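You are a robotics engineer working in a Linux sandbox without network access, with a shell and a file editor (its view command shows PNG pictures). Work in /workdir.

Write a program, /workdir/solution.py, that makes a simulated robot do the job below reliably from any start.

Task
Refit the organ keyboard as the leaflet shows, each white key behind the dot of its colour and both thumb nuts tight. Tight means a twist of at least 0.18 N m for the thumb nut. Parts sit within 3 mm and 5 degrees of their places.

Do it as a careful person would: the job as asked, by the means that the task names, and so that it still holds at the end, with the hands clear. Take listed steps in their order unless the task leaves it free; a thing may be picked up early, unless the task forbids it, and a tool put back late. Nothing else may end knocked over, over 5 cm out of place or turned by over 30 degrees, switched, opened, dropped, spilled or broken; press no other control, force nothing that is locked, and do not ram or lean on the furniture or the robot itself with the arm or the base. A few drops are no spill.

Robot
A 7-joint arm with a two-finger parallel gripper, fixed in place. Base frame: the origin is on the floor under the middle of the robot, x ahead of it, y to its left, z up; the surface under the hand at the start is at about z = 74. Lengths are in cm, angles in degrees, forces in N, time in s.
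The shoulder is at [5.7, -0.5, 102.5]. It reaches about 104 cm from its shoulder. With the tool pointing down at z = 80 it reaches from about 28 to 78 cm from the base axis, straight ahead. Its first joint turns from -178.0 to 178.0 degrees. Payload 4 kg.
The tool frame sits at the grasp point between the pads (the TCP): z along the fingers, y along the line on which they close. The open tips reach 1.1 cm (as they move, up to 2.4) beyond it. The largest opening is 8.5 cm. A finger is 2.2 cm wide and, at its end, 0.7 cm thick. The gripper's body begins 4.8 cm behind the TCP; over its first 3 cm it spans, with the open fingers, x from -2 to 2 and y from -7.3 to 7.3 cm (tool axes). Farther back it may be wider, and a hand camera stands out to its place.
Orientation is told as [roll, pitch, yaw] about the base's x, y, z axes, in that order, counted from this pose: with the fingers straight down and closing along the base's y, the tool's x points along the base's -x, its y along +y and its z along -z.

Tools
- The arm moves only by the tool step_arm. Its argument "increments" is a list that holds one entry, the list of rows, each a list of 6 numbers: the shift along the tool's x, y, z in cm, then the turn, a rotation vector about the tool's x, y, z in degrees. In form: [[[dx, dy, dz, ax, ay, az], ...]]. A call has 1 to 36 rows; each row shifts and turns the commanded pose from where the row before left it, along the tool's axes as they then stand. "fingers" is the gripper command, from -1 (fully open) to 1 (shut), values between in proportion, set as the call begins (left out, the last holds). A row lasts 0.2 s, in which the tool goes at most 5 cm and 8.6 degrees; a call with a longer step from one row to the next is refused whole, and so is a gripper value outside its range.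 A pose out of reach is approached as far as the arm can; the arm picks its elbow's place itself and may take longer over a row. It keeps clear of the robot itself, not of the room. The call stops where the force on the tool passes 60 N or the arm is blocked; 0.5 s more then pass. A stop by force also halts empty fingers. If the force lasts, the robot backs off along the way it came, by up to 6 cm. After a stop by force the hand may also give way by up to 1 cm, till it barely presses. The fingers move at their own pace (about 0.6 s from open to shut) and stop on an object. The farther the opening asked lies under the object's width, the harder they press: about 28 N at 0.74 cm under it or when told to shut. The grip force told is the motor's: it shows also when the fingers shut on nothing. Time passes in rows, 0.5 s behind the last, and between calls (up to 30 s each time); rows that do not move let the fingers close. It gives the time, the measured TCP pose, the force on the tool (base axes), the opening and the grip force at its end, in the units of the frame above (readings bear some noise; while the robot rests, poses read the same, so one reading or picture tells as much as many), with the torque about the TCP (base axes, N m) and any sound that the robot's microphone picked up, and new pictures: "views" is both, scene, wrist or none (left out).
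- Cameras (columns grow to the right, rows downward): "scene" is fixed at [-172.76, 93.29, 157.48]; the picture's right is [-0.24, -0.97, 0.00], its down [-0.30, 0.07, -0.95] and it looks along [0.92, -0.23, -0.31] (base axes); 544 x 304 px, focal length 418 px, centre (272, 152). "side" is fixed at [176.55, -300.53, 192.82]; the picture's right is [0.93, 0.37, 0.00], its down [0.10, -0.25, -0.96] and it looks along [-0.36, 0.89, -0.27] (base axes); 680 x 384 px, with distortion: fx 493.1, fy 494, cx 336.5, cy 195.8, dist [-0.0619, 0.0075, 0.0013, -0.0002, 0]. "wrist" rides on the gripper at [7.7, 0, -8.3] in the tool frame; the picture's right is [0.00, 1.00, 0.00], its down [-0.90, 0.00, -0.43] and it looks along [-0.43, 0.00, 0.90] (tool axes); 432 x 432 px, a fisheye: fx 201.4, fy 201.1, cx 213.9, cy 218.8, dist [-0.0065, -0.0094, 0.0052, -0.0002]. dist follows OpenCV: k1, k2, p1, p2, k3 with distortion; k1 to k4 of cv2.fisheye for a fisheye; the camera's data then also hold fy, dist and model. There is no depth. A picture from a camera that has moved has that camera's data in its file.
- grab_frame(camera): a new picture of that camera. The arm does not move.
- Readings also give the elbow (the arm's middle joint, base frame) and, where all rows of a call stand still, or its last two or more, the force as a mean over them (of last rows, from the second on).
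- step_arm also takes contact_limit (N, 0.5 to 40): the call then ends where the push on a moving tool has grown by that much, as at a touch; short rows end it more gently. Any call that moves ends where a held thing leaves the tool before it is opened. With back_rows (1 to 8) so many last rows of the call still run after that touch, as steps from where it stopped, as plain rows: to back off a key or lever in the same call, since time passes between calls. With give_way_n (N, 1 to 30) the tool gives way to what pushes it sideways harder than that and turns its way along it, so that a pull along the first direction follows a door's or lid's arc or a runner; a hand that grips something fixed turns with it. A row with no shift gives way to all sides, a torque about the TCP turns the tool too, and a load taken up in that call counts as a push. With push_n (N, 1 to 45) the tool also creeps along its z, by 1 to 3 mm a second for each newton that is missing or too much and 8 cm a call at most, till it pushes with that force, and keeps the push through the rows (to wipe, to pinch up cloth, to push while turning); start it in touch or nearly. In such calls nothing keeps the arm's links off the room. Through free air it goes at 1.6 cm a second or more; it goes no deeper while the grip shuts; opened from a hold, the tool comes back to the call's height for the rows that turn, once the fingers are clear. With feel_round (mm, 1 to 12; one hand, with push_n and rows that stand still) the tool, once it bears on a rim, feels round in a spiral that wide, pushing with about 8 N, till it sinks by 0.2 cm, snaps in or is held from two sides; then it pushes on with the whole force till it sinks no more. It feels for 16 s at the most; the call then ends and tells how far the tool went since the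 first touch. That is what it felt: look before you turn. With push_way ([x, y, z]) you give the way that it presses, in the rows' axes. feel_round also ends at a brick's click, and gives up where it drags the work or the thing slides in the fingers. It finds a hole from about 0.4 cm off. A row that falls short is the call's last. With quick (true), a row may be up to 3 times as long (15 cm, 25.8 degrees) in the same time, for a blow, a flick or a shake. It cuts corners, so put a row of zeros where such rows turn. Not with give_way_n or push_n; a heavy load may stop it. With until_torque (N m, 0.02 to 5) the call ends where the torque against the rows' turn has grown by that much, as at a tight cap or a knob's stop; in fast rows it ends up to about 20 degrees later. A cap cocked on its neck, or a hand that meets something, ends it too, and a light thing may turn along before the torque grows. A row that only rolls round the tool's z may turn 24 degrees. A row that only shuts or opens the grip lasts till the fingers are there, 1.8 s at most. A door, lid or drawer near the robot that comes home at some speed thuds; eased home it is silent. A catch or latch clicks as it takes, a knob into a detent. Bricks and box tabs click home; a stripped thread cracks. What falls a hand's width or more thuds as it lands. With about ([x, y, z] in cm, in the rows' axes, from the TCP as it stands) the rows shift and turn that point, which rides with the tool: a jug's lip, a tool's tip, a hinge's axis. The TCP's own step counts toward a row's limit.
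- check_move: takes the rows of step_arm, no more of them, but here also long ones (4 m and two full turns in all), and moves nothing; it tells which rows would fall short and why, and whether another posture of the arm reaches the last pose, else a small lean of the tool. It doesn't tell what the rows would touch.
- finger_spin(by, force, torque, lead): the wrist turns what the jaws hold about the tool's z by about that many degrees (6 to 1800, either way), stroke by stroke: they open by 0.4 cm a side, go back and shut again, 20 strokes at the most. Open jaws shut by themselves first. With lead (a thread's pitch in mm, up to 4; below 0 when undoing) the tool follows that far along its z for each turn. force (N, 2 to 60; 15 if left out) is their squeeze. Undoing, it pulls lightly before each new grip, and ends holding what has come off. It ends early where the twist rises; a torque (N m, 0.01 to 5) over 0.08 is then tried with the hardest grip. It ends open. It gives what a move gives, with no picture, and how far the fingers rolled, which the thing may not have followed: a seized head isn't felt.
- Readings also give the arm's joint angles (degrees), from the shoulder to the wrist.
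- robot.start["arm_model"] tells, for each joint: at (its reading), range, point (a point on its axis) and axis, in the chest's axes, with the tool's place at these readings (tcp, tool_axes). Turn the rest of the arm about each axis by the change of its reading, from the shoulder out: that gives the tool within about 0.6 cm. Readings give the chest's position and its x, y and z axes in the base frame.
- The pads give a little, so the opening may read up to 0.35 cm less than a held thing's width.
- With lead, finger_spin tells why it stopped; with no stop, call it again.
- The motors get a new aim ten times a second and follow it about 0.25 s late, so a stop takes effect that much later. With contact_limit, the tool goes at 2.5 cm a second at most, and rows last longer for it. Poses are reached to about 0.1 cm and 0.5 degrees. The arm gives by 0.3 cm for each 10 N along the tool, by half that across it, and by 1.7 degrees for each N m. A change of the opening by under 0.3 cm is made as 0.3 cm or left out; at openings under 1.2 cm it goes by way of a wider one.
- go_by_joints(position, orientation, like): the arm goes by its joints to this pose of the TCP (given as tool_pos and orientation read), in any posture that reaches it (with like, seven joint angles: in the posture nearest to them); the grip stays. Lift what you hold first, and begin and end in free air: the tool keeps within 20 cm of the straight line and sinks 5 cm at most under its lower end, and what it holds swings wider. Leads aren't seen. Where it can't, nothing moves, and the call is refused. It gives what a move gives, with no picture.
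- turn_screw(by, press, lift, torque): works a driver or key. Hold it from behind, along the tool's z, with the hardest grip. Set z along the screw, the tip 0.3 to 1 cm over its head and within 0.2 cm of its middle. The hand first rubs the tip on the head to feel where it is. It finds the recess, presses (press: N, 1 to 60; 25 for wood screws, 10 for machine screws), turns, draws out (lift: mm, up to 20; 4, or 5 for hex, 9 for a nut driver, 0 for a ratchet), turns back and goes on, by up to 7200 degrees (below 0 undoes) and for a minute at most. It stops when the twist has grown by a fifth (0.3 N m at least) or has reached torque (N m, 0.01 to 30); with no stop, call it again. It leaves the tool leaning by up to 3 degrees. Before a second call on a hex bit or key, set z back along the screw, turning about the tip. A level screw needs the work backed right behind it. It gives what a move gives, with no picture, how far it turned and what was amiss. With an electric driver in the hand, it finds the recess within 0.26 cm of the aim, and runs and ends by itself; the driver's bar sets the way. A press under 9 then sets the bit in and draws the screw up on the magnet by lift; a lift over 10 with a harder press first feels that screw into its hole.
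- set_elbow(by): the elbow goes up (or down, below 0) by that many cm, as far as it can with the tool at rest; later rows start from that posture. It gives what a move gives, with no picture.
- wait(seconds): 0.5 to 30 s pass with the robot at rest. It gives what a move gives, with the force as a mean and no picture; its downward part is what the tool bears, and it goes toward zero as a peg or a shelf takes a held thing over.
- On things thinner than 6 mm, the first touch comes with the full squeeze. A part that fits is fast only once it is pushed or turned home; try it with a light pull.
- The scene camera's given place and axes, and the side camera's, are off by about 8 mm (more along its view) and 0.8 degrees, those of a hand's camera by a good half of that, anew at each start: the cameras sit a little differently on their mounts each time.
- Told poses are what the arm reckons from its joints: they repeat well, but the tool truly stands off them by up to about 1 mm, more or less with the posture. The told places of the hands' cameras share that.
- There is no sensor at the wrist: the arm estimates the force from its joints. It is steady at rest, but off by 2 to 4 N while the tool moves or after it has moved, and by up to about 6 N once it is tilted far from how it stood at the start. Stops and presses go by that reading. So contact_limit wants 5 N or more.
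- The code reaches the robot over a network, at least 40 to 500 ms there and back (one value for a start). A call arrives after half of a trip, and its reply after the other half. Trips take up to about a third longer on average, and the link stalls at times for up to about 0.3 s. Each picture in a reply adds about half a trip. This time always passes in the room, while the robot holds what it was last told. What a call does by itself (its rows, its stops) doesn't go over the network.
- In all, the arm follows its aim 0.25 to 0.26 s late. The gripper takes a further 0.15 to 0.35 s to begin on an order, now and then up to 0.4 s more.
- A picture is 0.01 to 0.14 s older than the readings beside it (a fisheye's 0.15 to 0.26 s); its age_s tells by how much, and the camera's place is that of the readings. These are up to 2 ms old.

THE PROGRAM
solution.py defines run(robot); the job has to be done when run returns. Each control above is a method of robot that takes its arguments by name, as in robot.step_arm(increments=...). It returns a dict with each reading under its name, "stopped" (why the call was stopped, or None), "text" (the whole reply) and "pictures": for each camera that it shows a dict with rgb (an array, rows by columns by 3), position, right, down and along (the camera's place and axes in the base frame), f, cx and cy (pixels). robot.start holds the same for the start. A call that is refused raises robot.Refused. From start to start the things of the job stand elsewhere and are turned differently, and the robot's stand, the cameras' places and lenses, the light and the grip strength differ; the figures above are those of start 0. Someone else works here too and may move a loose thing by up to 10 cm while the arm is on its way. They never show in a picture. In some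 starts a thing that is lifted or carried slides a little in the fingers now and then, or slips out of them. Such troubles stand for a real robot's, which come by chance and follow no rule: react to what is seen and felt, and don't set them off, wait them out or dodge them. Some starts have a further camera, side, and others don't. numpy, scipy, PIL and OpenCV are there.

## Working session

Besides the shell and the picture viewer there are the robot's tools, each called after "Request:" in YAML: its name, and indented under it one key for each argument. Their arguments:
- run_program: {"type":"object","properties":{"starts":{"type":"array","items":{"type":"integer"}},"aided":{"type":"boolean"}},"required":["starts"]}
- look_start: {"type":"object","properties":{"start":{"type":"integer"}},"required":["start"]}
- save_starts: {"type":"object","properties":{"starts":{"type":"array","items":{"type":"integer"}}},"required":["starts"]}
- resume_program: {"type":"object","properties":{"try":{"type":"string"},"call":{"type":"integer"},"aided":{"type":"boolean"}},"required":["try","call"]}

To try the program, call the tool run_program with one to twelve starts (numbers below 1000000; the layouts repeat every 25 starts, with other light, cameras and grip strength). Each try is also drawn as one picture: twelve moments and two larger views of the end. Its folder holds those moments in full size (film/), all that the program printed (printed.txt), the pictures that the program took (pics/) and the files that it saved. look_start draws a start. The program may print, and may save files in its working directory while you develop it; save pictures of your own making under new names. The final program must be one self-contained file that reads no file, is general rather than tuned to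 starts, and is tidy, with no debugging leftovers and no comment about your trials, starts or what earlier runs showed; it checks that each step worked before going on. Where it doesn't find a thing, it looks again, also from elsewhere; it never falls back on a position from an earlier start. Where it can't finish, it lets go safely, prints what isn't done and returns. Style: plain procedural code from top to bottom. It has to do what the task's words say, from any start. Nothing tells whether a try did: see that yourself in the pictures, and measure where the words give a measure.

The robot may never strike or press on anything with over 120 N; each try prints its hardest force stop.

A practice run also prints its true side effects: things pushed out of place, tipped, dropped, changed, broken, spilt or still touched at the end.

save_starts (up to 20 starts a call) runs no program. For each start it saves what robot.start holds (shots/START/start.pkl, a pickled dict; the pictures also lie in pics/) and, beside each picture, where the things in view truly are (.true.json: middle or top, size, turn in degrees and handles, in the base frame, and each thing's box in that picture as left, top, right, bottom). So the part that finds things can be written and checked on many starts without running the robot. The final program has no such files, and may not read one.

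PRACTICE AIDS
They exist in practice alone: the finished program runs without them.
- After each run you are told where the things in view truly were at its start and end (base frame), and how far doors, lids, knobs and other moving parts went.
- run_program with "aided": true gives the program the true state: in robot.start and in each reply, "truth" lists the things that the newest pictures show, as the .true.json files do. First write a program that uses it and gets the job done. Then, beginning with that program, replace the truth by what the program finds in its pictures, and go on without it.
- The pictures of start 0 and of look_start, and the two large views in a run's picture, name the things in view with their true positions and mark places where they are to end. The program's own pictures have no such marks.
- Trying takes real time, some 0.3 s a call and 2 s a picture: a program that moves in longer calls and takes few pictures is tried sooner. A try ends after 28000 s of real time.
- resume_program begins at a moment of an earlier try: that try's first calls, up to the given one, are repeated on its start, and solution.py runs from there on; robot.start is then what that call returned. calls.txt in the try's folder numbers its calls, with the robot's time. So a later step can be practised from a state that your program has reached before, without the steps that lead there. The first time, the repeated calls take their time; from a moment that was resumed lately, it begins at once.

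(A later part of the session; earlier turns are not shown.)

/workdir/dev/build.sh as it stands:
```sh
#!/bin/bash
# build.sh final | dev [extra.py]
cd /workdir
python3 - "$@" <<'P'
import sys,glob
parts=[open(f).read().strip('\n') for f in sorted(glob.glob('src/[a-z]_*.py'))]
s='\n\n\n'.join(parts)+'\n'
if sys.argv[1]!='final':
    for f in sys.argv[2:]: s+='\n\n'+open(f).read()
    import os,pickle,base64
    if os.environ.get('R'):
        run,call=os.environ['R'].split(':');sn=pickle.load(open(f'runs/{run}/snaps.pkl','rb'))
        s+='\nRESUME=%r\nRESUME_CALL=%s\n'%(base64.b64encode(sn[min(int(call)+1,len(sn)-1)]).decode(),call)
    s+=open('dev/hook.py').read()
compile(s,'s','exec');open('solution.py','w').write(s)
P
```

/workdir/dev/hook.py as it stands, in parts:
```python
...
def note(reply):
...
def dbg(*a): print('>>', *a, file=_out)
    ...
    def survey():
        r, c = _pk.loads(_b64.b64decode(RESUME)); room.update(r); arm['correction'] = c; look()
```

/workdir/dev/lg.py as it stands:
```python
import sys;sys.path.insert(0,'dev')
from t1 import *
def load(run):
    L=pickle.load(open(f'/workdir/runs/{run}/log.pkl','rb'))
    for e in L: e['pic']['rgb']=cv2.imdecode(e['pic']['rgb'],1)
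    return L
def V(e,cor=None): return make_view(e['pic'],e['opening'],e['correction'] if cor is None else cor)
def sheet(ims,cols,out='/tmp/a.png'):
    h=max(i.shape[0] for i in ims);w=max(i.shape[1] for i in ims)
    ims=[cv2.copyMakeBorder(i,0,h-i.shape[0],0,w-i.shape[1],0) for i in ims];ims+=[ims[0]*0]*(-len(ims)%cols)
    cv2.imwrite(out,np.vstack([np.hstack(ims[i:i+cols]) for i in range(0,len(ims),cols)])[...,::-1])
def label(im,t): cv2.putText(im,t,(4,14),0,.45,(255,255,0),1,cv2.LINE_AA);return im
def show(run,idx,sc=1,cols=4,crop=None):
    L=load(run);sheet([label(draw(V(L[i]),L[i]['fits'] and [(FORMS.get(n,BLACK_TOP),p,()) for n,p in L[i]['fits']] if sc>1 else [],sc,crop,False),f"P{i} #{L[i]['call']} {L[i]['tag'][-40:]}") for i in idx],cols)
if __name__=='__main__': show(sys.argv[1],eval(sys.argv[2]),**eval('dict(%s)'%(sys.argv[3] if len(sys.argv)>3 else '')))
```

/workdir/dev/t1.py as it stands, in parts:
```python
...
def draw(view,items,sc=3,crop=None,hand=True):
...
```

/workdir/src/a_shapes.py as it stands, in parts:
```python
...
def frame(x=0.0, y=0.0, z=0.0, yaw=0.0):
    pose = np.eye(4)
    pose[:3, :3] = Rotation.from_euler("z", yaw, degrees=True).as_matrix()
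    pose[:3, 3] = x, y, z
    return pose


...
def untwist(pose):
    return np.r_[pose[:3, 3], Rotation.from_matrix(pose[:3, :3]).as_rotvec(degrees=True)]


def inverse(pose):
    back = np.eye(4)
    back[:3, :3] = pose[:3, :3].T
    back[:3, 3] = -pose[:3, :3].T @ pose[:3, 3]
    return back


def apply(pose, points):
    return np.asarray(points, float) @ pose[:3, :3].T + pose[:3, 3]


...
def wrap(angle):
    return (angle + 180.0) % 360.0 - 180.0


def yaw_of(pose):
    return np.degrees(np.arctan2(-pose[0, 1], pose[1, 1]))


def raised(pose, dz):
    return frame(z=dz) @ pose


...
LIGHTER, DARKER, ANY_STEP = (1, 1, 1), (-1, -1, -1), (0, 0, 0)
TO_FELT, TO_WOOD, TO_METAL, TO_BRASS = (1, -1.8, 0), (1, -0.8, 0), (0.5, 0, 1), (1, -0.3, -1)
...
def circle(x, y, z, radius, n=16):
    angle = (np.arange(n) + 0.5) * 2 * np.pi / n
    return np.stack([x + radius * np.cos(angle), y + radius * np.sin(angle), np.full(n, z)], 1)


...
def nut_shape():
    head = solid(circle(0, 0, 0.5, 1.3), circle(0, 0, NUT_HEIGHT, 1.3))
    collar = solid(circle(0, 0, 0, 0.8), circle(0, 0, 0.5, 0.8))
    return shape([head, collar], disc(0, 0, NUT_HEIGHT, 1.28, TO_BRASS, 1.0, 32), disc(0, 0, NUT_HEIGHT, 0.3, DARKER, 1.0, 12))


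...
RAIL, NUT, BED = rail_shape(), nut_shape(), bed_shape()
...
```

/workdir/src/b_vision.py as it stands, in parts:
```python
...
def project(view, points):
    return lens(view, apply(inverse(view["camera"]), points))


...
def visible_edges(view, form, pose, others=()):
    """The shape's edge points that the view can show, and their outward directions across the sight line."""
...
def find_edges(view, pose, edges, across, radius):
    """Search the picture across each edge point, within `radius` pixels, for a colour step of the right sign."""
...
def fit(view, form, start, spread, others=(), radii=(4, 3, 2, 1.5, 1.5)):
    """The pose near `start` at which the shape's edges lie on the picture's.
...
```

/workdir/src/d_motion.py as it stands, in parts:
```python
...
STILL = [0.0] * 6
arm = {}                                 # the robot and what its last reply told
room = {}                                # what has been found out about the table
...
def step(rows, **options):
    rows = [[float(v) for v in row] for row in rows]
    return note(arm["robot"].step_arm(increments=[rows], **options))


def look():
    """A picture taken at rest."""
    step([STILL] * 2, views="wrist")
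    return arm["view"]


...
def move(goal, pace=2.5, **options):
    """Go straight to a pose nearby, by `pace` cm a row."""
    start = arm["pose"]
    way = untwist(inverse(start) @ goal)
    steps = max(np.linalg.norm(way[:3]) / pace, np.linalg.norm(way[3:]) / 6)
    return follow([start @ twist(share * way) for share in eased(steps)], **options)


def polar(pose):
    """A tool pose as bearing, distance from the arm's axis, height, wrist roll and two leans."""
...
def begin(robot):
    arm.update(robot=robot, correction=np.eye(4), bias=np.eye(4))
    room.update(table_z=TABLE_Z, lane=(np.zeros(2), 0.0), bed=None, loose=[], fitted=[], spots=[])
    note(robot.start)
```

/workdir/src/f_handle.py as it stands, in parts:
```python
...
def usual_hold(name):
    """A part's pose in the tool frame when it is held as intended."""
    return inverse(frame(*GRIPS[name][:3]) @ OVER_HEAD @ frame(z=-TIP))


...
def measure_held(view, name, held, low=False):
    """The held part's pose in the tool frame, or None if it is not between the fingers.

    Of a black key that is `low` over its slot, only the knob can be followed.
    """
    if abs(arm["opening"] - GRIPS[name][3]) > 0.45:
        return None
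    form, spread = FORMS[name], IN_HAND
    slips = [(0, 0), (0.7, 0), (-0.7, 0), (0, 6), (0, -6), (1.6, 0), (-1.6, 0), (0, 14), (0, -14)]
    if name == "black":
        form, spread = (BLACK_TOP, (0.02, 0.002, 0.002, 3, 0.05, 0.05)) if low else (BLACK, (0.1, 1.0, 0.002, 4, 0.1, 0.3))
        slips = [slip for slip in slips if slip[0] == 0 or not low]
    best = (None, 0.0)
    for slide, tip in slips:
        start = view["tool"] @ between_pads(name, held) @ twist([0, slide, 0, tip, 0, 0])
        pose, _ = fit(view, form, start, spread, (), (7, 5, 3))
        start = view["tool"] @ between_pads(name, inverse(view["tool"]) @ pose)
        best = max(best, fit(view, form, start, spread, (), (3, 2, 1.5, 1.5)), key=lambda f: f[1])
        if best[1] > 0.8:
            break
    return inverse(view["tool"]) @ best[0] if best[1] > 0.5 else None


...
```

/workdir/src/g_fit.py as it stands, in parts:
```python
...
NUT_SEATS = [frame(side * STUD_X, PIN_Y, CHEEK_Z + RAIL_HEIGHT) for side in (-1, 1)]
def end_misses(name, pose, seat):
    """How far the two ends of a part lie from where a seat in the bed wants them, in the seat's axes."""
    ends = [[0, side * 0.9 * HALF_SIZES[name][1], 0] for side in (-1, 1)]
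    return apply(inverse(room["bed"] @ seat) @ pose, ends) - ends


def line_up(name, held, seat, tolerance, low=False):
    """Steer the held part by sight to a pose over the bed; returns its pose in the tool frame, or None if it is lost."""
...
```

```bash
cd /workdir; cat runs/015_start2/trace.txt | cut -c1-900
```

```text
  #478 t=917 begin P0 p=[59.74  9.68 80.78] pol=[  10.   55. -110.    0.   -0.] w=1.59 F=[-3.1 -1.6  3.5] j3,7=3,-107  
  #479 t=918 survey/look P1 p=[59.74  9.68 80.78] pol=[  10.   55. -110.    0.   -0.] w=1.59 F=[-3.1 -1.6  3.4] j3,7=3,-107  
  #480 t=921 set_fingers p=[59.73  9.68 80.78] pol=[  10.   55. -110.    0.    0.] w=2.12 F=[-1.7 -1.5 -0.1] j3,7=3,-107  
  #481 t=922 move p=[59.71  9.67 83.56] pol=[  10.   55. -110.    0.    0.] w=2.12 F=[-1.5 -0.7 -0.2] j3,7=4,-107  
  #482 t=924 pick_up/set_fingers p=[59.72  9.67 83.57] pol=[  10.   55. -110.    0.    0.] w=4.12 F=[-1.5 -1.1 -0.3] j3,7=4,-107  
  #483 t=925 pick_up/travel/swing p=[59.72  9.66 84.43] pol=[  10.   55. -110.    0.   -0.] w=4.12 F=[-1.  -1.5 -0.2] j3,7=4,-107  
  #484 t=927 pick_up/travel/swing p=[53.9   9.02 84.55] pol=[  11.   49. -110.    0.    0.] w=4.12 F=[-2.4 -1.  -1. ] j3,7=4,-107  
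  #485 t=934 pick_up/travel/swing p=[ 56.25 -11.52  84.48] pol=[-13.  52. 140.  -0.  -0.] w=4.12 F=[-1.8  0.2 -0.4] j3,7=-54,104  
  #486 t=936 pick_up/travel/swing p=[ 66.76 -10.31  84.52] pol=[-10.  62. 140.   0.   0.] w=4.12 F=[-1.6 -0.7  0.4] j3,7=-53,114  
  #487 t=938 pick_up/travel/swing p=[ 66.84 -10.32  84.08] pol=[-10.  62. 140.   0.   0.] w=4.12 F=[-1.9 -1.2  0.1] j3,7=-52,114  
  #488 t=940 pick_up/straighten_arm p=[ 66.84 -10.3   84.01] pol=[-10.  62. 140.  -0.  -0.] w=4.12 F=[-2.7 -0.9  0.6] j3,7=-12,133  
  #489 t=942 pick_up/move p=[ 66.76 -10.37  79.76] pol=[-10.  62. 140.   0.   0.] w=4.12 F=[-1.9 -0.6  0. ] j3,7=-12,133  
  #490 t=943 pick_up/look P2 p=[ 66.69 -10.36  79.87] pol=[-10.  62. 140.   0.   0.] w=4.12 F=[-2.  -0.5  0. ] j3,7=-12,133  
  #491 t=944 pick_up/move p=[ 66.91 -10.29  78.97] pol=[-10.  62. 140.   0.   0.] w=4.12 F=[-1.7 -0.7  0.1] j3,7=-12,133  
  #492 t=947 pick_up/move p=[ 66.94 -10.32  77.07] pol=[-10.  62. 140.  -1.  -0.] w=4.12 F=[-2.  -1.3  0.1] j3,7=-12,132  
  #493 t=948 pick_up/set_fingers p=[ 66.94 -10.33  77.08] pol=[-10.  62. 140.  -1.  -0.] w=2.55 F=[-2.1 -1.6  0.2] j3,7=-12,132  
  #494 t=950 pick_up/move p=[ 66.95 -10.23  80.11] pol=[-10.  62. 140.  -1.  -0.] w=2.55 F=[-3.  -1.3 -1.2] j3,7=-12,132  
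  #495 t=951 pick_up/look P3 p=[ 66.94 -10.2   80.05] pol=[-10.  62. 140.  -1.  -0.] w=2.55 F=[-2.8 -1.3 -1.5] j3,7=-12,132  
>> held nut [-0.03 -0.2   0.13 -0.73  0.02 -0.  ] share 0.99
>> PICK nut True
  #496 t=953 travel/swing p=[ 66.96 -10.18  85.15] pol=[ -9.  62. 140.  -1.  -0.] w=2.55 F=[-1.6 -1.6 -1. ] j3,7=-13,132  
  #497 t=955 travel/swing p=[ 56.14 -11.47  85.01] pol=[-13.  51. 140.   0.   0.] w=2.55 F=[-2.2 -1.   0.2] j3,7=-13,132  
  #498 t=958 travel/swing p=[52.81 19.7  85.09] pol=[ 23.  51. 100.  -0.  -0.] w=2.55 F=[-1.4 -2.1  0.6] j3,7=-11,93  
  #499 t=959 travel/swing p=[61.54 20.64 85.05] pol=[ 20.  59. 100.  -1.   0.] w=2.55 F=[-2.7 -2.   0.7] j3,7=-10,94  
  #500 t=961 line_up/move p=[61.53 20.67 83.44] pol=[ 20.  59. 100.  -1.  -0.] w=2.55 F=[-2.7 -1.5  0.7] j3,7=-10,94  
  #501 t=962 line_up/look P4 p=[61.53 20.67 83.45] pol=[ 20.  59. 100.  -1.  -0.] w=2.55 F=[-2.9 -1.5  0.7] j3,7=-10,94  
>> held nut [-0.02 -0.23  0.19 -0.99 -0.02  0.  ] share 0.86
>> bed True [ 53.66  10.66  74.01  -0.03  -0.02 -99.37] share 0.78
>> ends nut [-0.04 -0.19  0.09 -0.04 -0.19  0.08]
  #502 t=964 line_up/move p=[61.59 20.58 83.34] pol=[ 20.  59. 100.  -1.  -0.] w=2.55 F=[-2.8 -1.7  0.5] j3,7=-10,94  
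  #503 t=965 line_up/look P5 p=[61.61 20.58 83.34] pol=[ 20.  59. 100.  -1.  -0.] w=2.55 F=[-2.7 -1.8  0.5] j3,7=-10,94  
>> held nut [-0.02 -0.26  0.22 -1.27 -0.02  0.  ] share 0.85
>> bed True [ 53.65  10.65  74.01  -0.03  -0.02 -99.26] share 0.83
>> ends nut [-0.09 -0.08  0.02 -0.09 -0.08  0.  ]
  #504 t=966 line_up/move p=[61.58 20.45 83.29] pol=[ 20.  59. 100.  -1.   0.] w=2.55 F=[-2.6 -1.6  0.1] j3,7=-9,93  
  #505 t=967 line_up/look P6 p=[61.58 20.47 83.32] pol=[ 20.  59. 100.  -1.   0.] w=2.55 F=[-2.6 -1.7  0. ] j3,7=-9,93  
>> held nut [-0.02 -0.27  0.22 -1.52 -0.03  0.  ] share 0.88
>> bed True [ 53.64  10.69  74.02  -0.02  -0.02 -99.34] share 0.72
>> ends nut [ 0.02  0.03 -0.01  0.04  0.03 -0.02]
  #506 t=970 move p=[61.58 20.45 83.03] pol=[ 20.  59. 100.  -1.   0.] w=2.55 F=[-3.2 -1.3  1.3] j3,7=-9,93 stopped in row 11: the force on the tool changed by as much as was ask 
  #507 t=971 look P7 p=[61.59 20.46 83.05] pol=[ 20.  59. 100.  -1.   0.] w=2.55 F=[-2.9 -1.1  0.7] j3,7=-9,93  
>> held nut [-0.02 -0.3   0.26 -1.4  -0.05  0.  ] share 0.83
>> ends nut [0.03 0.02 1.56 0.03 0.02 1.56]
  #508 t=996  p=[61.62 20.46 82.7 ] pol=[ 20.  59. -10.  -2.  -0.] w=0.00 F=[-1.7 -0.2  0.3] j3,7=12,-5 the grip shut on nothing 
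>> clock: 996.2 | tool_pos: [61.57, 20.42, 82.72] | orientation: [1.8, 0.6, -170.0] | ft_force: [-1.7, -0.2, 0.3] | mean force: [-1.8, -0.33, 0.17] | wrist_torque: [0.02, -0.22, 0.08] | grip_width: 0.0 | grasp_force: 25.5 | joint angles: [26.9, 49.7, 11.6, 71.5, -8.1, 59.3, -5.3] | elbow: [34.89, 14.1, 129.61] | chest position: [0.01, -0.0, 102.49] | chest axes: [[1.0, 0.0, 0.0], [0.0, 1.0, 0.0], [0.0, 0.0, 1.0]] | fingers rolled: 290.0 | strokes: 2 | stopped: the grip shut on nothing
>> dict_keys(['stopped', 'text', 'clock', 'tool_pos', 'orientation', 'ft_force', 'mean force', 'wrist_torque', 'grip_width', 'grasp_force', 'joint angles', 'elbow', 'chest position', 'chest axes', 'fingers rolled', 'strokes', 'pictures'])
  #509 t=997 look P8 p=[61.49 20.46 82.69] pol=[ 20.  59. -10.  -2.  -0.] w=0.00 F=[-1.8 -0.3  0.2] j3,7=12,-5  
```

```bash
cd /workdir && python3 dev/lg.py 015_start2 "[2,3,4,6,7,8]" "sc=3,cols=3,crop=(110,80,320,300)"
```

```text
(no output)
```

View /tmp/a.png

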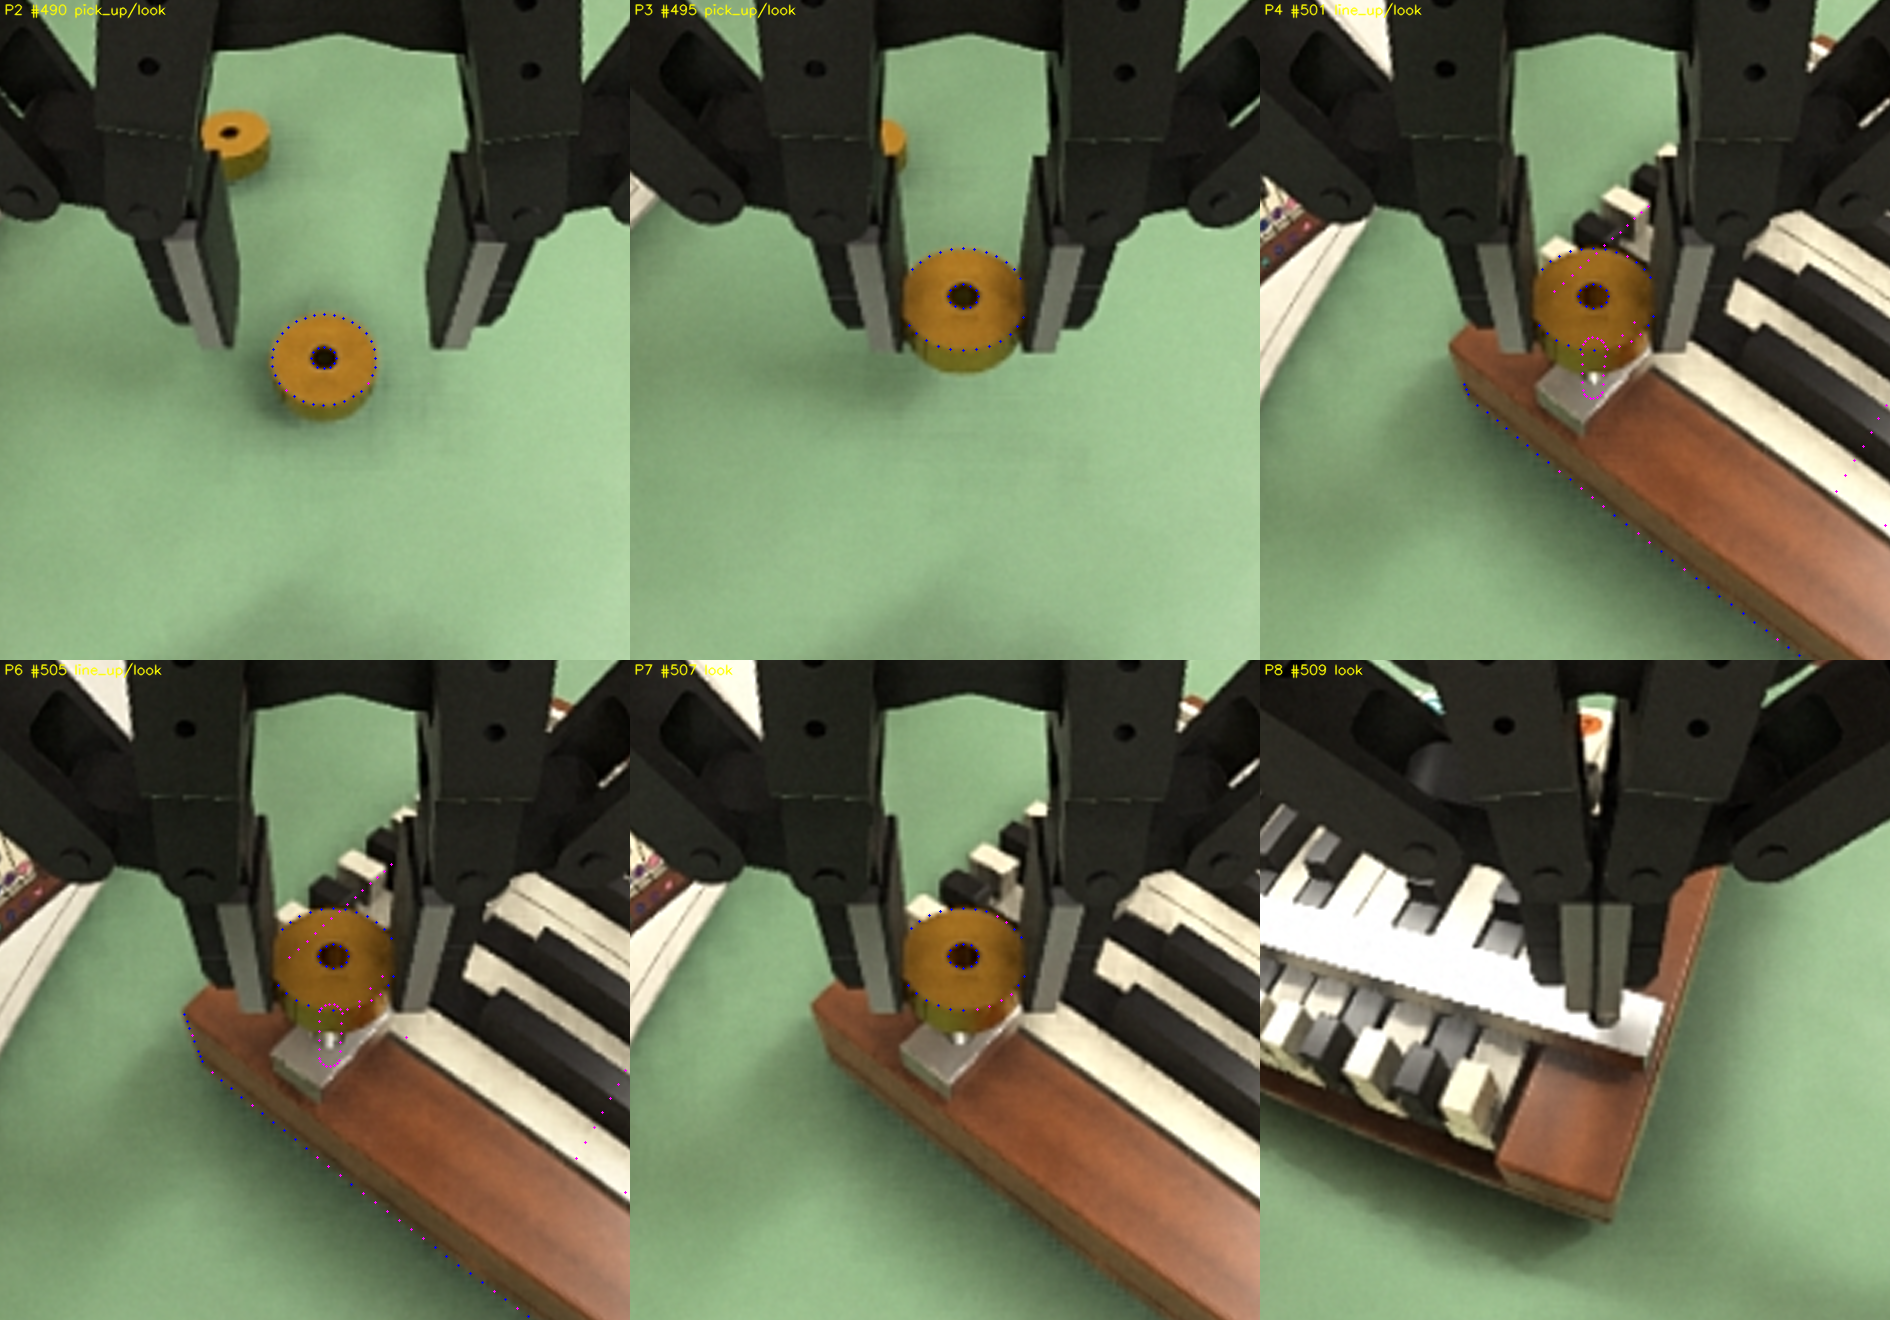

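View /workdir/runs/015_start2/film.png

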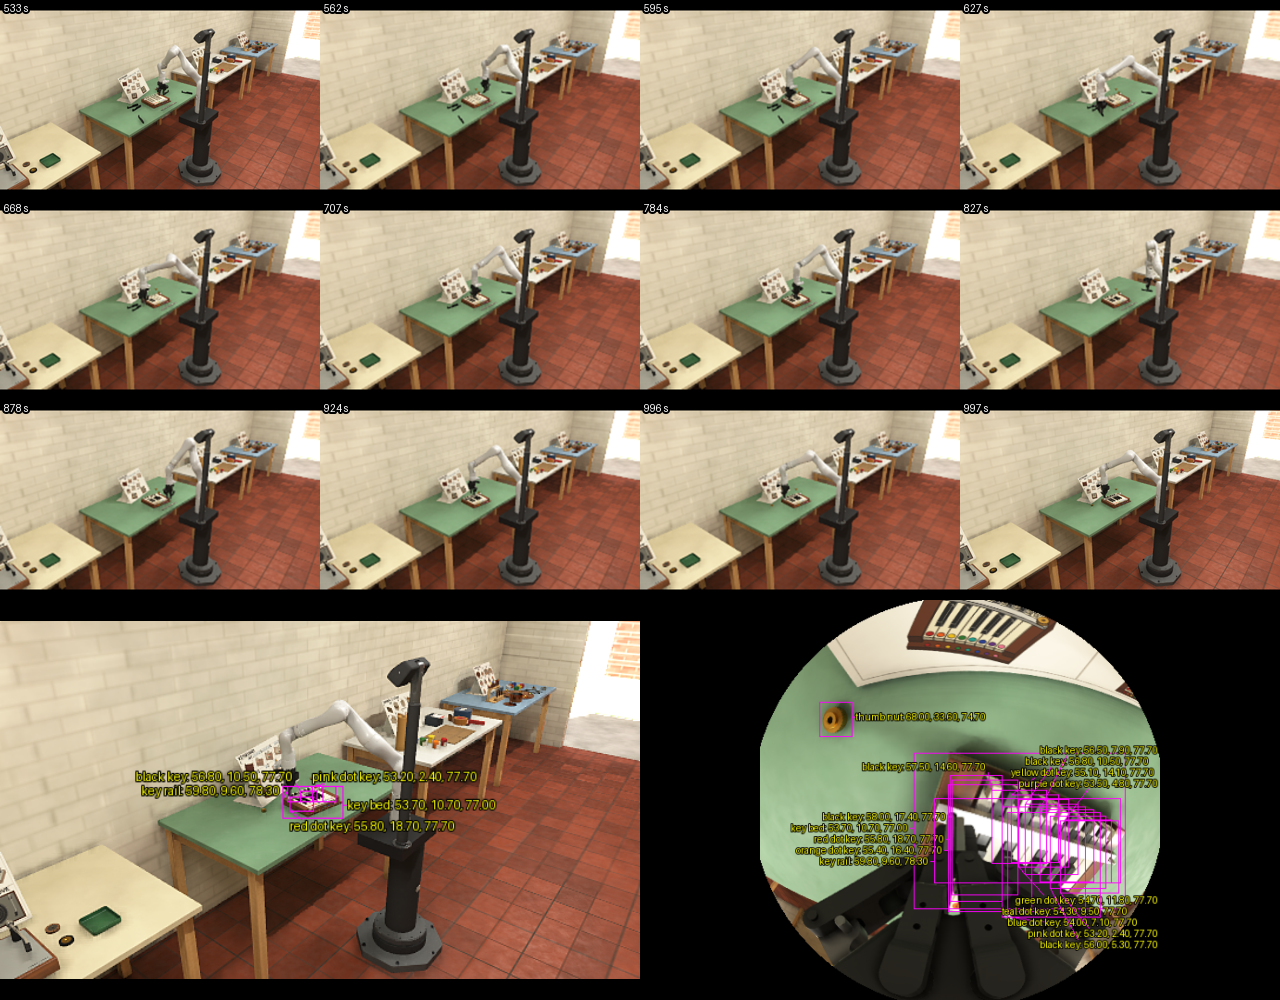

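```bash
cd /workdir && cat > /tmp/t.py <<'E'
import sys;sys.path.insert(0,'dev')
from lg import *
L=load('015_start2')
for i in (2,3,4,6,7):
    v=V(L[i]);p=v['tool']@usual_hold('nut')@frame(z=-.07) if i>2 else frame(66.9,-10.3,74.0,yaw_of(v['tool']@usual_hold('nut')))
    p,sh=fit(v,NUT,p,(.3,1,.001,.01,.01,.01))
    ed,ac=visible_edges(v,NUT,p);t,n,w=find_edges(v,p,ed,ac,2.5);px=project(v,apply(p,ed[:,:3]));m=((t-px)*n).sum(1)
    print(i,untwist(inverse(v['tool']@usual_hold('nut'))@p),sh);print(np.round(m,1)[:-12],np.round(m,1)[-12:])
v=V(L[8]);im=draw(v,[],6,(40,90,130,170),False)
v=V(L[3]);im2=draw(v,[],8,(185,150,255,215),False);v=V(L[7]);im3=draw(v,[],8,(185,150,255,230),False)
v=V(L[8]);im=cv2.resize(v['rgb'].astype(np.uint8)[95:165,45:115],None,fx=8,fy=8,interpolation=cv2.INTER_CUBIC)
sheet([im,im2,im3],3)
E
python3 /tmp/t.py
```

```text
2 [-0.204  0.104 -2.869  0.169 -0.107  0.   ] 0.894976199501171
[0.3 0.3 0.3 0.3 0.2 0.3 0.3 0.3 0.3 0.2 0.2 0.3 0.1 0.3 0.2 0.4 0.5 0.6 0.8 1.2 0.9 0.5 0.1 0.3 0.2 0.4 0.4 0.7 1.2 0.7 0.3 0.2] [ 0.2  0.2  0.5  0.3  0.2  0.2  0.2  0.2 -0.   0.3  0.2  0. ]
3 [-0.019 -0.028 -0.07   0.     0.     0.   ] 0.961967242958555
[ 0.  -0.   0.1  0.   0.   0.1  0.   0.1  0.1  0.2  0.3  0.1  0.6  0.5  0.5  0.3  0.4  0.3  0.3  0.4  0.5  0.4  0.3  0.4] [ 0.4  0.3  0.6  0.2  0.3  0.3  0.1 -0.1  0.2  0.2  0.4  0.2]
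4 [-0.016 -0.015 -0.07   0.    -0.     0.   ] 0.799095645457686
[ 0.2  0.1  1.4  1.3  0.2  0.1  0.3 -0.2 -0.  -0.   0.2  0.   0.9  0.3  0.3  0.4  0.6  0.4  0.8 -1.5 -1.6 -3.9  1.1  0.5] [0.2 0.1 0.4 0.1 0.2 0.6 0.2 0.1 0.4 0.3 0.4 0.1]
6 [-0.015 -0.015 -0.07   0.    -0.     0.   ] 0.8176999956580546
[ 0.2  0.4  0.  -0.   0.3 -0.1  0.4 -0.2 -0.1 -0.   0.1  0.2  1.   0.6  0.8  0.2  0.4  0.4 -0.7 -1.1 -2.7  0.6  0.8  0.4] [0.2 0.1 0.4 0.1 0.3 0.4 0.3 0.1 0.4 0.4 0.3 0. ]
7 [-0.021 -0.015 -0.07   0.    -0.     0.   ] 0.7754968830883
[ 0.  -0.   1.4  1.3  0.2 -0.1  0.4 -0.2 -0.   0.1  0.2  0.1  0.8  0.3  0.7  0.2  0.6  0.3 -0.6 -1.4 -2.  -3.8  0.9  0.5] [0.3 0.1 0.4 0.  0.2 0.4 0.2 0.  0.3 0.3 0.4 0.2]
```

View /tmp/a.png

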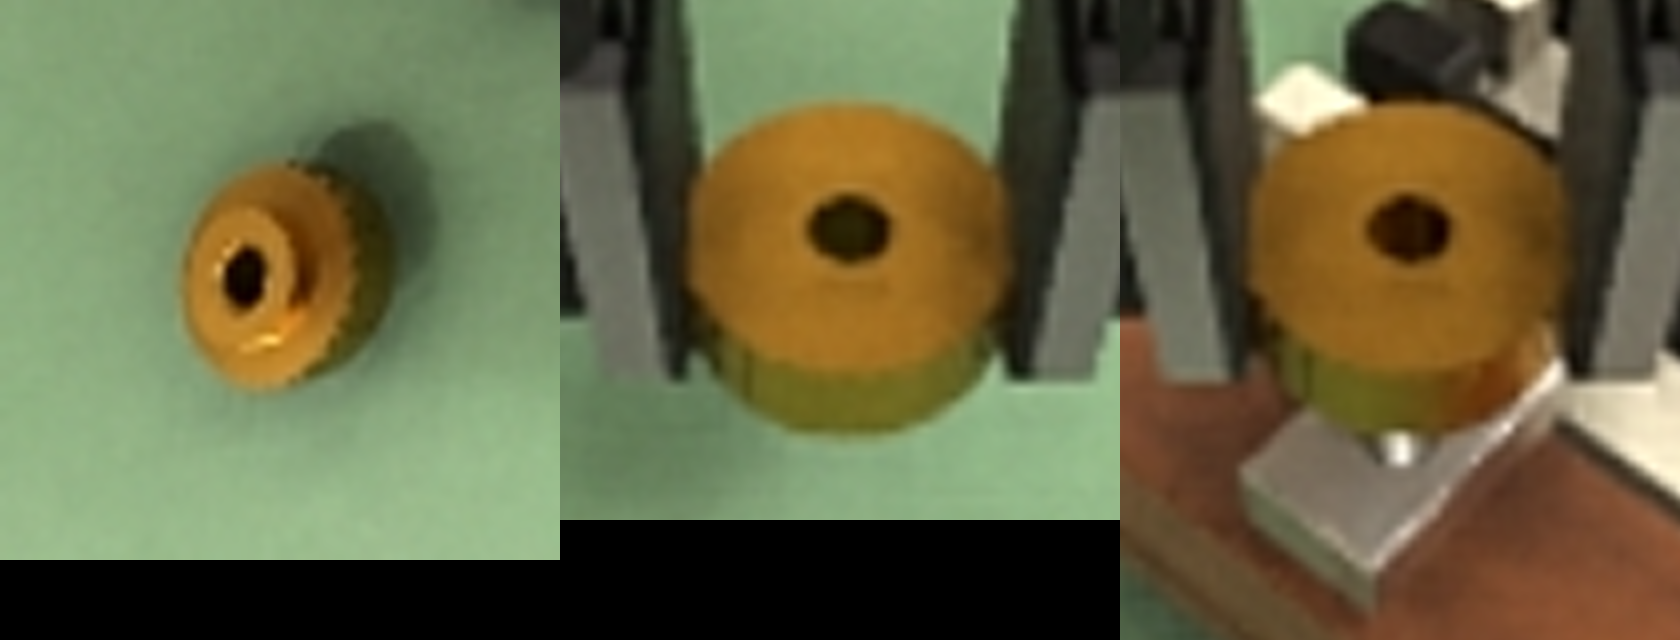

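```bash
cd /workdir && python3 - <<'E'
p='src/a_shapes.py';s=open(p).read()
s=s.replace("circle(0, 0, 0, 0.8), circle(0, 0, 0.5, 0.8)","circle(0, 0, 0, 0.65), circle(0, 0, 0.5, 0.65)").replace("NUT_HEIGHT, 1.28, TO_BRASS","NUT_HEIGHT, 1.3, TO_BRASS").replace("NUT_HEIGHT, 0.3, DARKER, 1.0, 12","NUT_HEIGHT, 0.315, DARKER, 1.5, 16")
open(p,'w').write(s)
p='src/f_handle.py';s=open(p).read()
s=s.replace('''    best = (None, 0.0)
    for slide, tip in slips:''','''    if name == "nut":
        spread, slips = (0.1, 1.0, 0.002, 0.01, 0.01, 0.01), slips[:3]
    best = (None, 0.0)
    for slide, tip in slips:''')
open(p,'w').write(s)
E
cat > dev/x9.py <<'E'
def run(robot):
    begin(robot)
    survey()
    held = measure_held(arm["view"], "nut", usual_hold("nut") @ frame(z=-0.07))
    seat = NUT_SEATS[0]
    there = polar(room["bed"] @ seat @ inverse(held))
    seat = seat @ frame(yaw=140 - there[3])
    held = line_up("nut", held, raised(seat, 1.8), 0.06)
    move(room["bed"] @ raised(seat, 0.3) @ inverse(held), pace=0.08, contact_limit=6.0)
    view = look(); held = measure_held(view, "nut", held); end_misses("nut", view["tool"] @ held, seat)
    def show(t, r): dbg(t, 'z=%.2f' % (arm["pose"] @ held)[2, 3], r["ft_force"], r["wrist_torque"], r["stopped"], [l for l in r["text"].split("\n") if "sound" in l])
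    show('push', step([STILL] * 5, push_n=5.0))
    for i in range(6):
        show('roll', step([[0, 0, 0, 0, 0, 8]] * 5, push_n=5.0))
    look()
    show('up', step([[0, 0, -0.05, 0, 0, 0]] * 10, contact_limit=6.0))
    look()
E
R=015_start2:505 dev/build.sh dev dev/x9.py
```

```text
(no output)
```

Request:
resume_program:
  try: "015_start2"
  call: 505

```text
start 2: the program ran to its end; ended at 996 s after 17 calls; force stops 0; side effects: pw key nut is still touched; picture: runs/016_start2/film.png
truly, at the start (base frame, cm): key bed middle [53.7, 10.7, 77.0], turned -99.0 degrees; red dot key middle [44.4, -19.2, 75.2], turned -95.0 degrees; orange dot key middle [45.1, 27.7, 75.2], turned -90.0 degrees; yellow dot key middle [45.4, -6.7, 75.2], turned -87.0 degrees; green dot key middle [47.3, 43.4, 75.2], turned -91.0 degrees; teal dot key middle [45.2, 33.0, 75.2], turned -84.0 degrees; blue dot key middle [59.8, -25.0, 75.2], turned -98.0 degrees; purple dot key middle [42.0, 39.4, 75.2], turned -90.0 degrees; pink dot key middle [46.6, -12.6, 75.2], turned -83.0 degrees; black key middle [59.0, 35.8, 75.2], turned 4.0 degrees; black key middle [65.2, 35.1, 75.2], turned -14.0 degrees; black key middle [40.4, -30.0, 75.2], turned -75.0 degrees; black key middle [40.1, 50.0, 75.2], turned -117.0 degrees; black key middle [59.2, -13.8, 75.2], turned -171.0 degrees; key rail middle [36.5, 10.4, 74.5], turned -92.0 degrees; thumb nut middle [66.9, -10.3, 74.7], turned -14.0 degrees
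truly, at the end (base frame, cm): key bed middle [53.7, 10.7, 77.0], turned -99.0 degrees; red dot key middle [55.8, 18.7, 77.7], turned -99.0 degrees; orange dot key middle [55.5, 16.4, 77.7], turned -99.0 degrees; yellow dot key middle [55.1, 14.1, 77.7], turned -99.0 degrees; green dot key middle [54.7, 11.8, 77.7], turned -99.0 degrees; teal dot key middle [54.3, 9.5, 77.7], turned -99.0 degrees; blue dot key middle [54.0, 7.1, 77.7], turned -99.0 degrees; purple dot key middle [53.5, 4.8, 77.7], turned -99.0 degrees; pink dot key middle [53.2, 2.4, 77.7], turned -99.0 degrees; black key middle [56.8, 10.5, 77.7], turned -99.0 degrees; black key middle [56.5, 7.9, 77.7], turned -99.0 degrees; black key middle [56.0, 5.3, 77.7], turned -99.0 degrees; black key middle [57.5, 14.6, 77.7], turned -99.0 degrees; black key middle [58.0, 17.4, 77.7], turned -99.0 degrees; key rail middle [59.8, 9.6, 78.3], turned -99.0 degrees; thumb nut middle [61.5, 20.7, 80.1], turned 133.0 degrees
cpu 0.41849287599999996
```

```bash
cd /workdir; cat runs/016_start2/trace.txt | cut -c1-260
```

```text
  #505 t=967 begin P0 p=[61.59 20.47 83.31] pol=[ 20.  59. 100.  -1.   0.] w=2.55 F=[-2.6 -1.7  0. ] j3,7=-9,93  
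  #506 t=968 survey/look P1 p=[61.59 20.47 83.3 ] pol=[ 20.  59. 100.  -1.   0.] w=2.55 F=[-2.7 -1.7  0.2] j3,7=-9,93  
>> held nut [-0.01 -0.02 -0.07 -0.   -0.   -0.  ] share 0.89
  #507 t=971 line_up/move p=[61.5  20.62 83.66] pol=[ 20.  59. 140.   0.   0.] w=2.55 F=[-1.6 -0.9 -1.4] j3,7=-20,129  
  #508 t=972 line_up/look P2 p=[61.45 20.65 83.66] pol=[ 20.  59. 140.   0.   0.] w=2.55 F=[-1.7 -0.8 -1.4] j3,7=-20,129  
>> held nut [-0.02 -0.03 -0.07 -0.    0.   -0.  ] share 0.85
>> bed True [ 53.75  10.76  74.08  -0.09   0.   -99.  ] share 0.87
>> ends nut [ 0.17 -0.07 -0.01  0.18 -0.07 -0.02]
  #509 t=974 line_up/move p=[61.58 20.85 83.73] pol=[ 21.  59. 140.  -0.  -0.] w=2.55 F=[-1.8 -1.1 -1.3] j3,7=-20,129  
  #510 t=975 line_up/look P3 p=[61.6  20.82 83.68] pol=[ 21.  59. 141.  -0.  -0.] w=2.55 F=[-1.9 -1.2 -1.1] j3,7=-20,129  
>> held nut [-0.02 -0.03 -0.07 -0.    0.   -0.  ] share 0.86
>> bed True [ 53.75  10.74  74.03  -0.05   0.07 -99.02] share 0.92
>> ends nut [-0.04  0.02  0.04 -0.05  0.02  0.05]
  #511 t=978 move p=[61.54 20.73 82.43] pol=[ 20.  59. 140.   0.   0.] w=2.55 F=[-2.3 -1.1 -0.9] j3,7=-20,128 stopped in row 16: the force on the tool changed by as much as was ask 
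  #512 t=980 look P4 p=[61.55 20.73 82.44] pol=[ 20.  59. 140.  -0.   0.] w=2.55 F=[-4.  -2.1 -0.3] j3,7=-20,128  
>> held nut [-0.02 -0.02 -0.07 -0.    0.    0.  ] share 0.25
>> ends nut [ 0.05 -0.    0.6   0.05 -0.    0.6 ]
  #513 t=981  p=[61.55 20.73 82.44] pol=[ 20.  59. 140.   0.   0.] w=2.55 F=[-6.2 -3.2  4.5] j3,7=-20,128  
>> push z=79.37 [-6.2, -3.2, 4.5] [0.19, -0.22, 0.11] None []
  #514 t=983  p=[61.55 20.72 82.43] pol=[ 20.  59. 100.  -0.   0.] w=2.55 F=[-5.8 -3.5  4.3] j3,7=-11,94  
>> roll z=79.36 [-5.8, -3.5, 4.3] [0.24, -0.27, 0.11] None []
  #515 t=984  p=[61.55 20.72 82.41] pol=[20. 59. 61.  0.  0.] w=2.55 F=[-4.8 -3.3  3.9] j3,7=-2,60  
>> roll z=79.34 [-4.8, -3.3, 3.9] [0.23, -0.32, 0.04] None []
  #516 t=986  p=[61.54 20.73 82.39] pol=[20. 59. 20.  0. -0.] w=2.52 F=[-5.4 -3.1  4.5] j3,7=8,25  
>> roll z=79.32 [-5.4, -3.1, 4.5] [0.17, -0.21, 0.1] None []
  #517 t=988  p=[61.54 20.71 82.34] pol=[ 20.  59. -20.   0.  -0.] w=2.52 F=[-4.6 -3.5  5. ] j3,7=17,-9  
>> roll z=79.27 [-4.6, -3.5, 5.0] [0.21, -0.12, 0.01] None []
  #518 t=989  p=[61.54 20.72 82.33] pol=[ 20.  59. -59.  -0.  -0.] w=2.52 F=[-4.9 -3.1  5.5] j3,7=26,-44  
>> roll z=79.26 [-4.9, -3.1, 5.5] [0.24, -0.29, 0.12] None []
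  #519 t=991  p=[61.54 20.72 82.31] pol=[  20.   59. -100.   -0.    0.] w=2.52 F=[-6.5 -2.4  5.2] j3,7=35,-79  
>> roll z=79.24 [-6.5, -2.4, 5.2] [0.06, -0.57, 0.04] None []
  #520 t=992 look P5 p=[61.47 20.79 82.36] pol=[  21.   59. -100.   -0.    0.] w=2.52 F=[-6.4 -2.5  5.5] j3,7=35,-79  
  #521 t=995  p=[61.47 20.79 82.36] pol=[  21.   59. -100.   -0.    0.] w=2.52 F=[-4.7 -1.7 -3. ] j3,7=35,-80  
>> up z=79.29 [-4.7, -1.7, -3.0] [0.02, -0.62, 0.05] None []
  #522 t=996 look P6 p=[61.48 20.78 82.34] pol=[  21.   59. -100.   -0.    0.] w=2.52 F=[-4.7 -2.  -3. ] j3,7=35,-80  
```

```bash
cd /workdir; cat > dev/x10.py <<'E'
def run(robot):
    begin(robot)
    survey()
    for i in range(3):
        r = note(robot.finger_spin(by=1800, lead=2.0, torque=0.25)); dbg(r["text"].replace("\n", " | "))
        v = look()
        p, sh = fit(v, NUT, room["bed"] @ NUT_SEATS[0], (.05, .05, .5, .01, .01, .01)); dbg(untwist(inverse(room["bed"] @ NUT_SEATS[0]) @ p), sh)
E
R=016_start2:512 dev/build.sh dev dev/x10.py
```

```text
(no output)
```

Request:
resume_program:
  try: "016_start2"
  call: 512

```text
start 2: the program ran to its end; ended at 1157 s after 7 calls; force stops 0; side effects: none; picture: runs/017_start2/film.png
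truly, at the start (base frame, cm): key bed middle [53.7, 10.7, 77.0], turned -99.0 degrees; red dot key middle [44.4, -19.2, 75.2], turned -95.0 degrees; orange dot key middle [45.1, 27.7, 75.2], turned -90.0 degrees; yellow dot key middle [45.4, -6.7, 75.2], turned -87.0 degrees; green dot key middle [47.3, 43.4, 75.2], turned -91.0 degrees; teal dot key middle [45.2, 33.0, 75.2], turned -84.0 degrees; blue dot key middle [59.8, -25.0, 75.2], turned -98.0 degrees; purple dot key middle [42.0, 39.4, 75.2], turned -90.0 degrees; pink dot key middle [46.6, -12.6, 75.2], turned -83.0 degrees; black key middle [59.0, 35.8, 75.2], turned 4.0 degrees; black key middle [65.2, 35.1, 75.2], turned -14.0 degrees; black key middle [40.4, -30.0, 75.2], turned -75.0 degrees; black key middle [40.1, 50.0, 75.2], turned -117.0 degrees; black key middle [59.2, -13.8, 75.2], turned -171.0 degrees; key rail middle [36.5, 10.4, 74.5], turned -92.0 degrees; thumb nut middle [66.9, -10.3, 74.7], turned -14.0 degrees
truly, at the end (base frame, cm): key bed middle [53.7, 10.7, 77.0], turned -99.0 degrees; red dot key middle [55.8, 18.8, 77.7], turned -99.0 degrees; orange dot key middle [55.5, 16.4, 77.7], turned -99.0 degrees; yellow dot key middle [55.1, 14.1, 77.7], turned -99.0 degrees; green dot key middle [54.7, 11.8, 77.7], turned -99.0 degrees; teal dot key middle [54.3, 9.5, 77.7], turned -99.0 degrees; blue dot key middle [54.0, 7.1, 77.7], turned -99.0 degrees; purple dot key middle [53.5, 4.8, 77.7], turned -99.0 degrees; pink dot key middle [53.2, 2.4, 77.7], turned -99.0 degrees; black key middle [56.8, 10.5, 77.7], turned -99.0 degrees; black key middle [56.5, 7.9, 77.7], turned -99.0 degrees; black key middle [56.0, 5.3, 77.7], turned -99.0 degrees; black key middle [57.5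, 14.6, 77.7], turned -99.0 degrees; black key middle [58.0, 17.4, 77.7], turned -99.0 degrees; key rail middle [59.8, 9.7, 78.3], turned -99.0 degrees; thumb nut middle [61.5, 20.7, 79.5], turned 7.0 degrees
cpu 0.308429516
```

```bash
cd /workdir; cat runs/017_start2/trace.txt | sed 's/| joint angles.*chest axes[^|]*//' | cut -c1-460
```

```text
  #512 t=980 begin P0 p=[61.53 20.75 82.42] pol=[ 20.  59. 140.  -0.   0.] w=2.55 F=[-4.  -2.1 -0.3] j3,7=-20,128  
  #513 t=980 survey/look P1 p=[61.53 20.75 82.42] pol=[ 20.  59. 140.  -0.   0.] w=2.55 F=[-4.2 -2.1 -0.4] j3,7=-20,128  
  #514 t=1046  p=[61.57 20.75 82.18] pol=[  20.   59. -170.    0.   -0.] w=3.83 F=[-2.9 -1.5 -1.1] j3,7=38,-148  
>> clock: 1045.5 | tool_pos: [61.59, 20.76, 82.23] | orientation: [0.1, -0.4, 30.1] | ft_force: [-2.9, -1.5, -1.1] | mean force: [-2.76, -1.45, -0.96] | wrist_torque: [0.17, -0.46, -0.07] | grip_width: 3.83 | grasp_force: 0.1 | fingers rolled: 1030.0 | strokes: 6
  #515 t=1046 look P2 p=[61.52 20.8  82.17] pol=[  21.   59. -170.    0.   -0.] w=3.83 F=[-2.9 -1.3 -1.1] j3,7=38,-148  
>> [-0.   -0.07  0.25  0.   -0.    0.  ] 0.7844749838284942
  #516 t=1119  p=[61.48 20.82 81.91] pol=[ 21.  59. 169.  -1.   0.] w=3.65 F=[-1.5 -1.5 -0.5] j3,7=42,-167  
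>> clock: 1118.6 | tool_pos: [61.53, 20.76, 81.96] | orientation: [-0.6, -0.1, 9.8] | ft_force: [-1.5, -1.5, -0.5] | mean force: [-1.69, -1.5, -0.56] | wrist_torque: [0.26, -0.32, 0.0] | grip_width: 3.65 | grasp_force: 0.0 | fingers rolled: 920.0 | strokes: 6
  #517 t=1120 look P3 p=[61.46 20.79 81.91] pol=[ 21.  59. 169.  -1.   0.] w=3.65 F=[-1.6 -1.5 -0.6] j3,7=42,-167  
>> [ 0.01 -0.05 -0.    0.    0.   -0.  ] 0.7968667145021641
  #518 t=1156  p=[61.58 20.68 81.82] pol=[ 20.  59. -35.  -0.  -0.] w=3.65 F=[-1.4 -0.2 -1.2] j3,7=4,-33 the twist at the wrist rose to the torque asked for 
>> clock: 1156.1 | tool_pos: [61.53, 20.74, 81.87] | orientation: [0.3, 0.1, 164.9] | ft_force: [-1.4, -0.2, -1.2] | mean force: [-1.3, -0.05, -1.25] | wrist_torque: [0.13, -0.25, -0.06] | grip_width: 3.65 | grasp_force: 0.0 | fingers rolled: 193.0 | strokes: 4 | stopped: the twist at the wrist rose to the torque asked for
  #519 t=1157 look P4 p=[61.47 20.76 81.84] pol=[ 21.  59. -36.  -0.   0.] w=3.65 F=[-1.2 -0.1 -1.3] j3,7=4,-33  
>> [ 0.08  0.04  0.17 -0.    0.   -0.  ] 0.9089509924159862
```

```bash
cd /workdir; cat > dev/x11.py <<'E'
def run(robot):
    begin(robot)
    survey()
    r = step([STILL] * 8, fingers=1.0); r0 = polar(arm["pose"])[3]
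    dbg(r["wrist_torque"], r["grasp_force"])
    for i in range(24):
        r = step([[0, 0, 0, 0, 0, 0.5]] + [STILL] * 3); dbg(0.5 * i + 0.5, '%.1f' % (r0 - polar(arm["pose"])[3]), r["wrist_torque"][2], r["stopped"], [l for l in r["text"].split("\n") if "sound" in l])
        if abs(r["wrist_torque"][2]) > 0.8: break
    for i in range(16):
        r = step([[0, 0, 0, 0, 0, -0.7]] + [STILL] * 3); dbg(-i, '%.1f' % (r0 - polar(arm["pose"])[3]), r["wrist_torque"][2], r["stopped"], [l for l in r["text"].split("\n") if "sound" in l])
    look()
E
R=017_start2:519 dev/build.sh dev dev/x11.py
cat > /tmp/t.py <<'E'
import sys;sys.path.insert(0,'dev')
from lg import *
import json,glob
for s in range(25):
    T={}
    for f in glob.glob(f'shots/{s}/pics/*.true.json'):
        for t in json.load(open(f))['things']: T[t['name']]=t
    if 'leaflet' not in T: print(s,'none');continue
    l,b=T['leaflet'],T['key bed']
    if s==0: print(l)
    B=frame(*b['centre'][:2],74,b['yaw']);Lf=frame(*l['centre'][:2],74,l['yaw'])
    st=apply(inverse(Lf)@B,[[-11.15,6.12,0],[11.15,6.12,0],[0,0,0]])
    print(s,l['size'],l.get('tilt'),np.round(st[:,:2],1).tolist(),'bedturn',round(wrap(b['yaw']-l['yaw'])))
E
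python3 /tmp/t.py
```

```text
0 none
1 none
2 none
3 none
4 none
5 none
6 none
7 none
8 none
9 none
10 none
11 none
12 none
13 none
14 none
15 none
16 none
17 none
18 none
19 none
20 none
21 none
22 none
23 none
24 none
```

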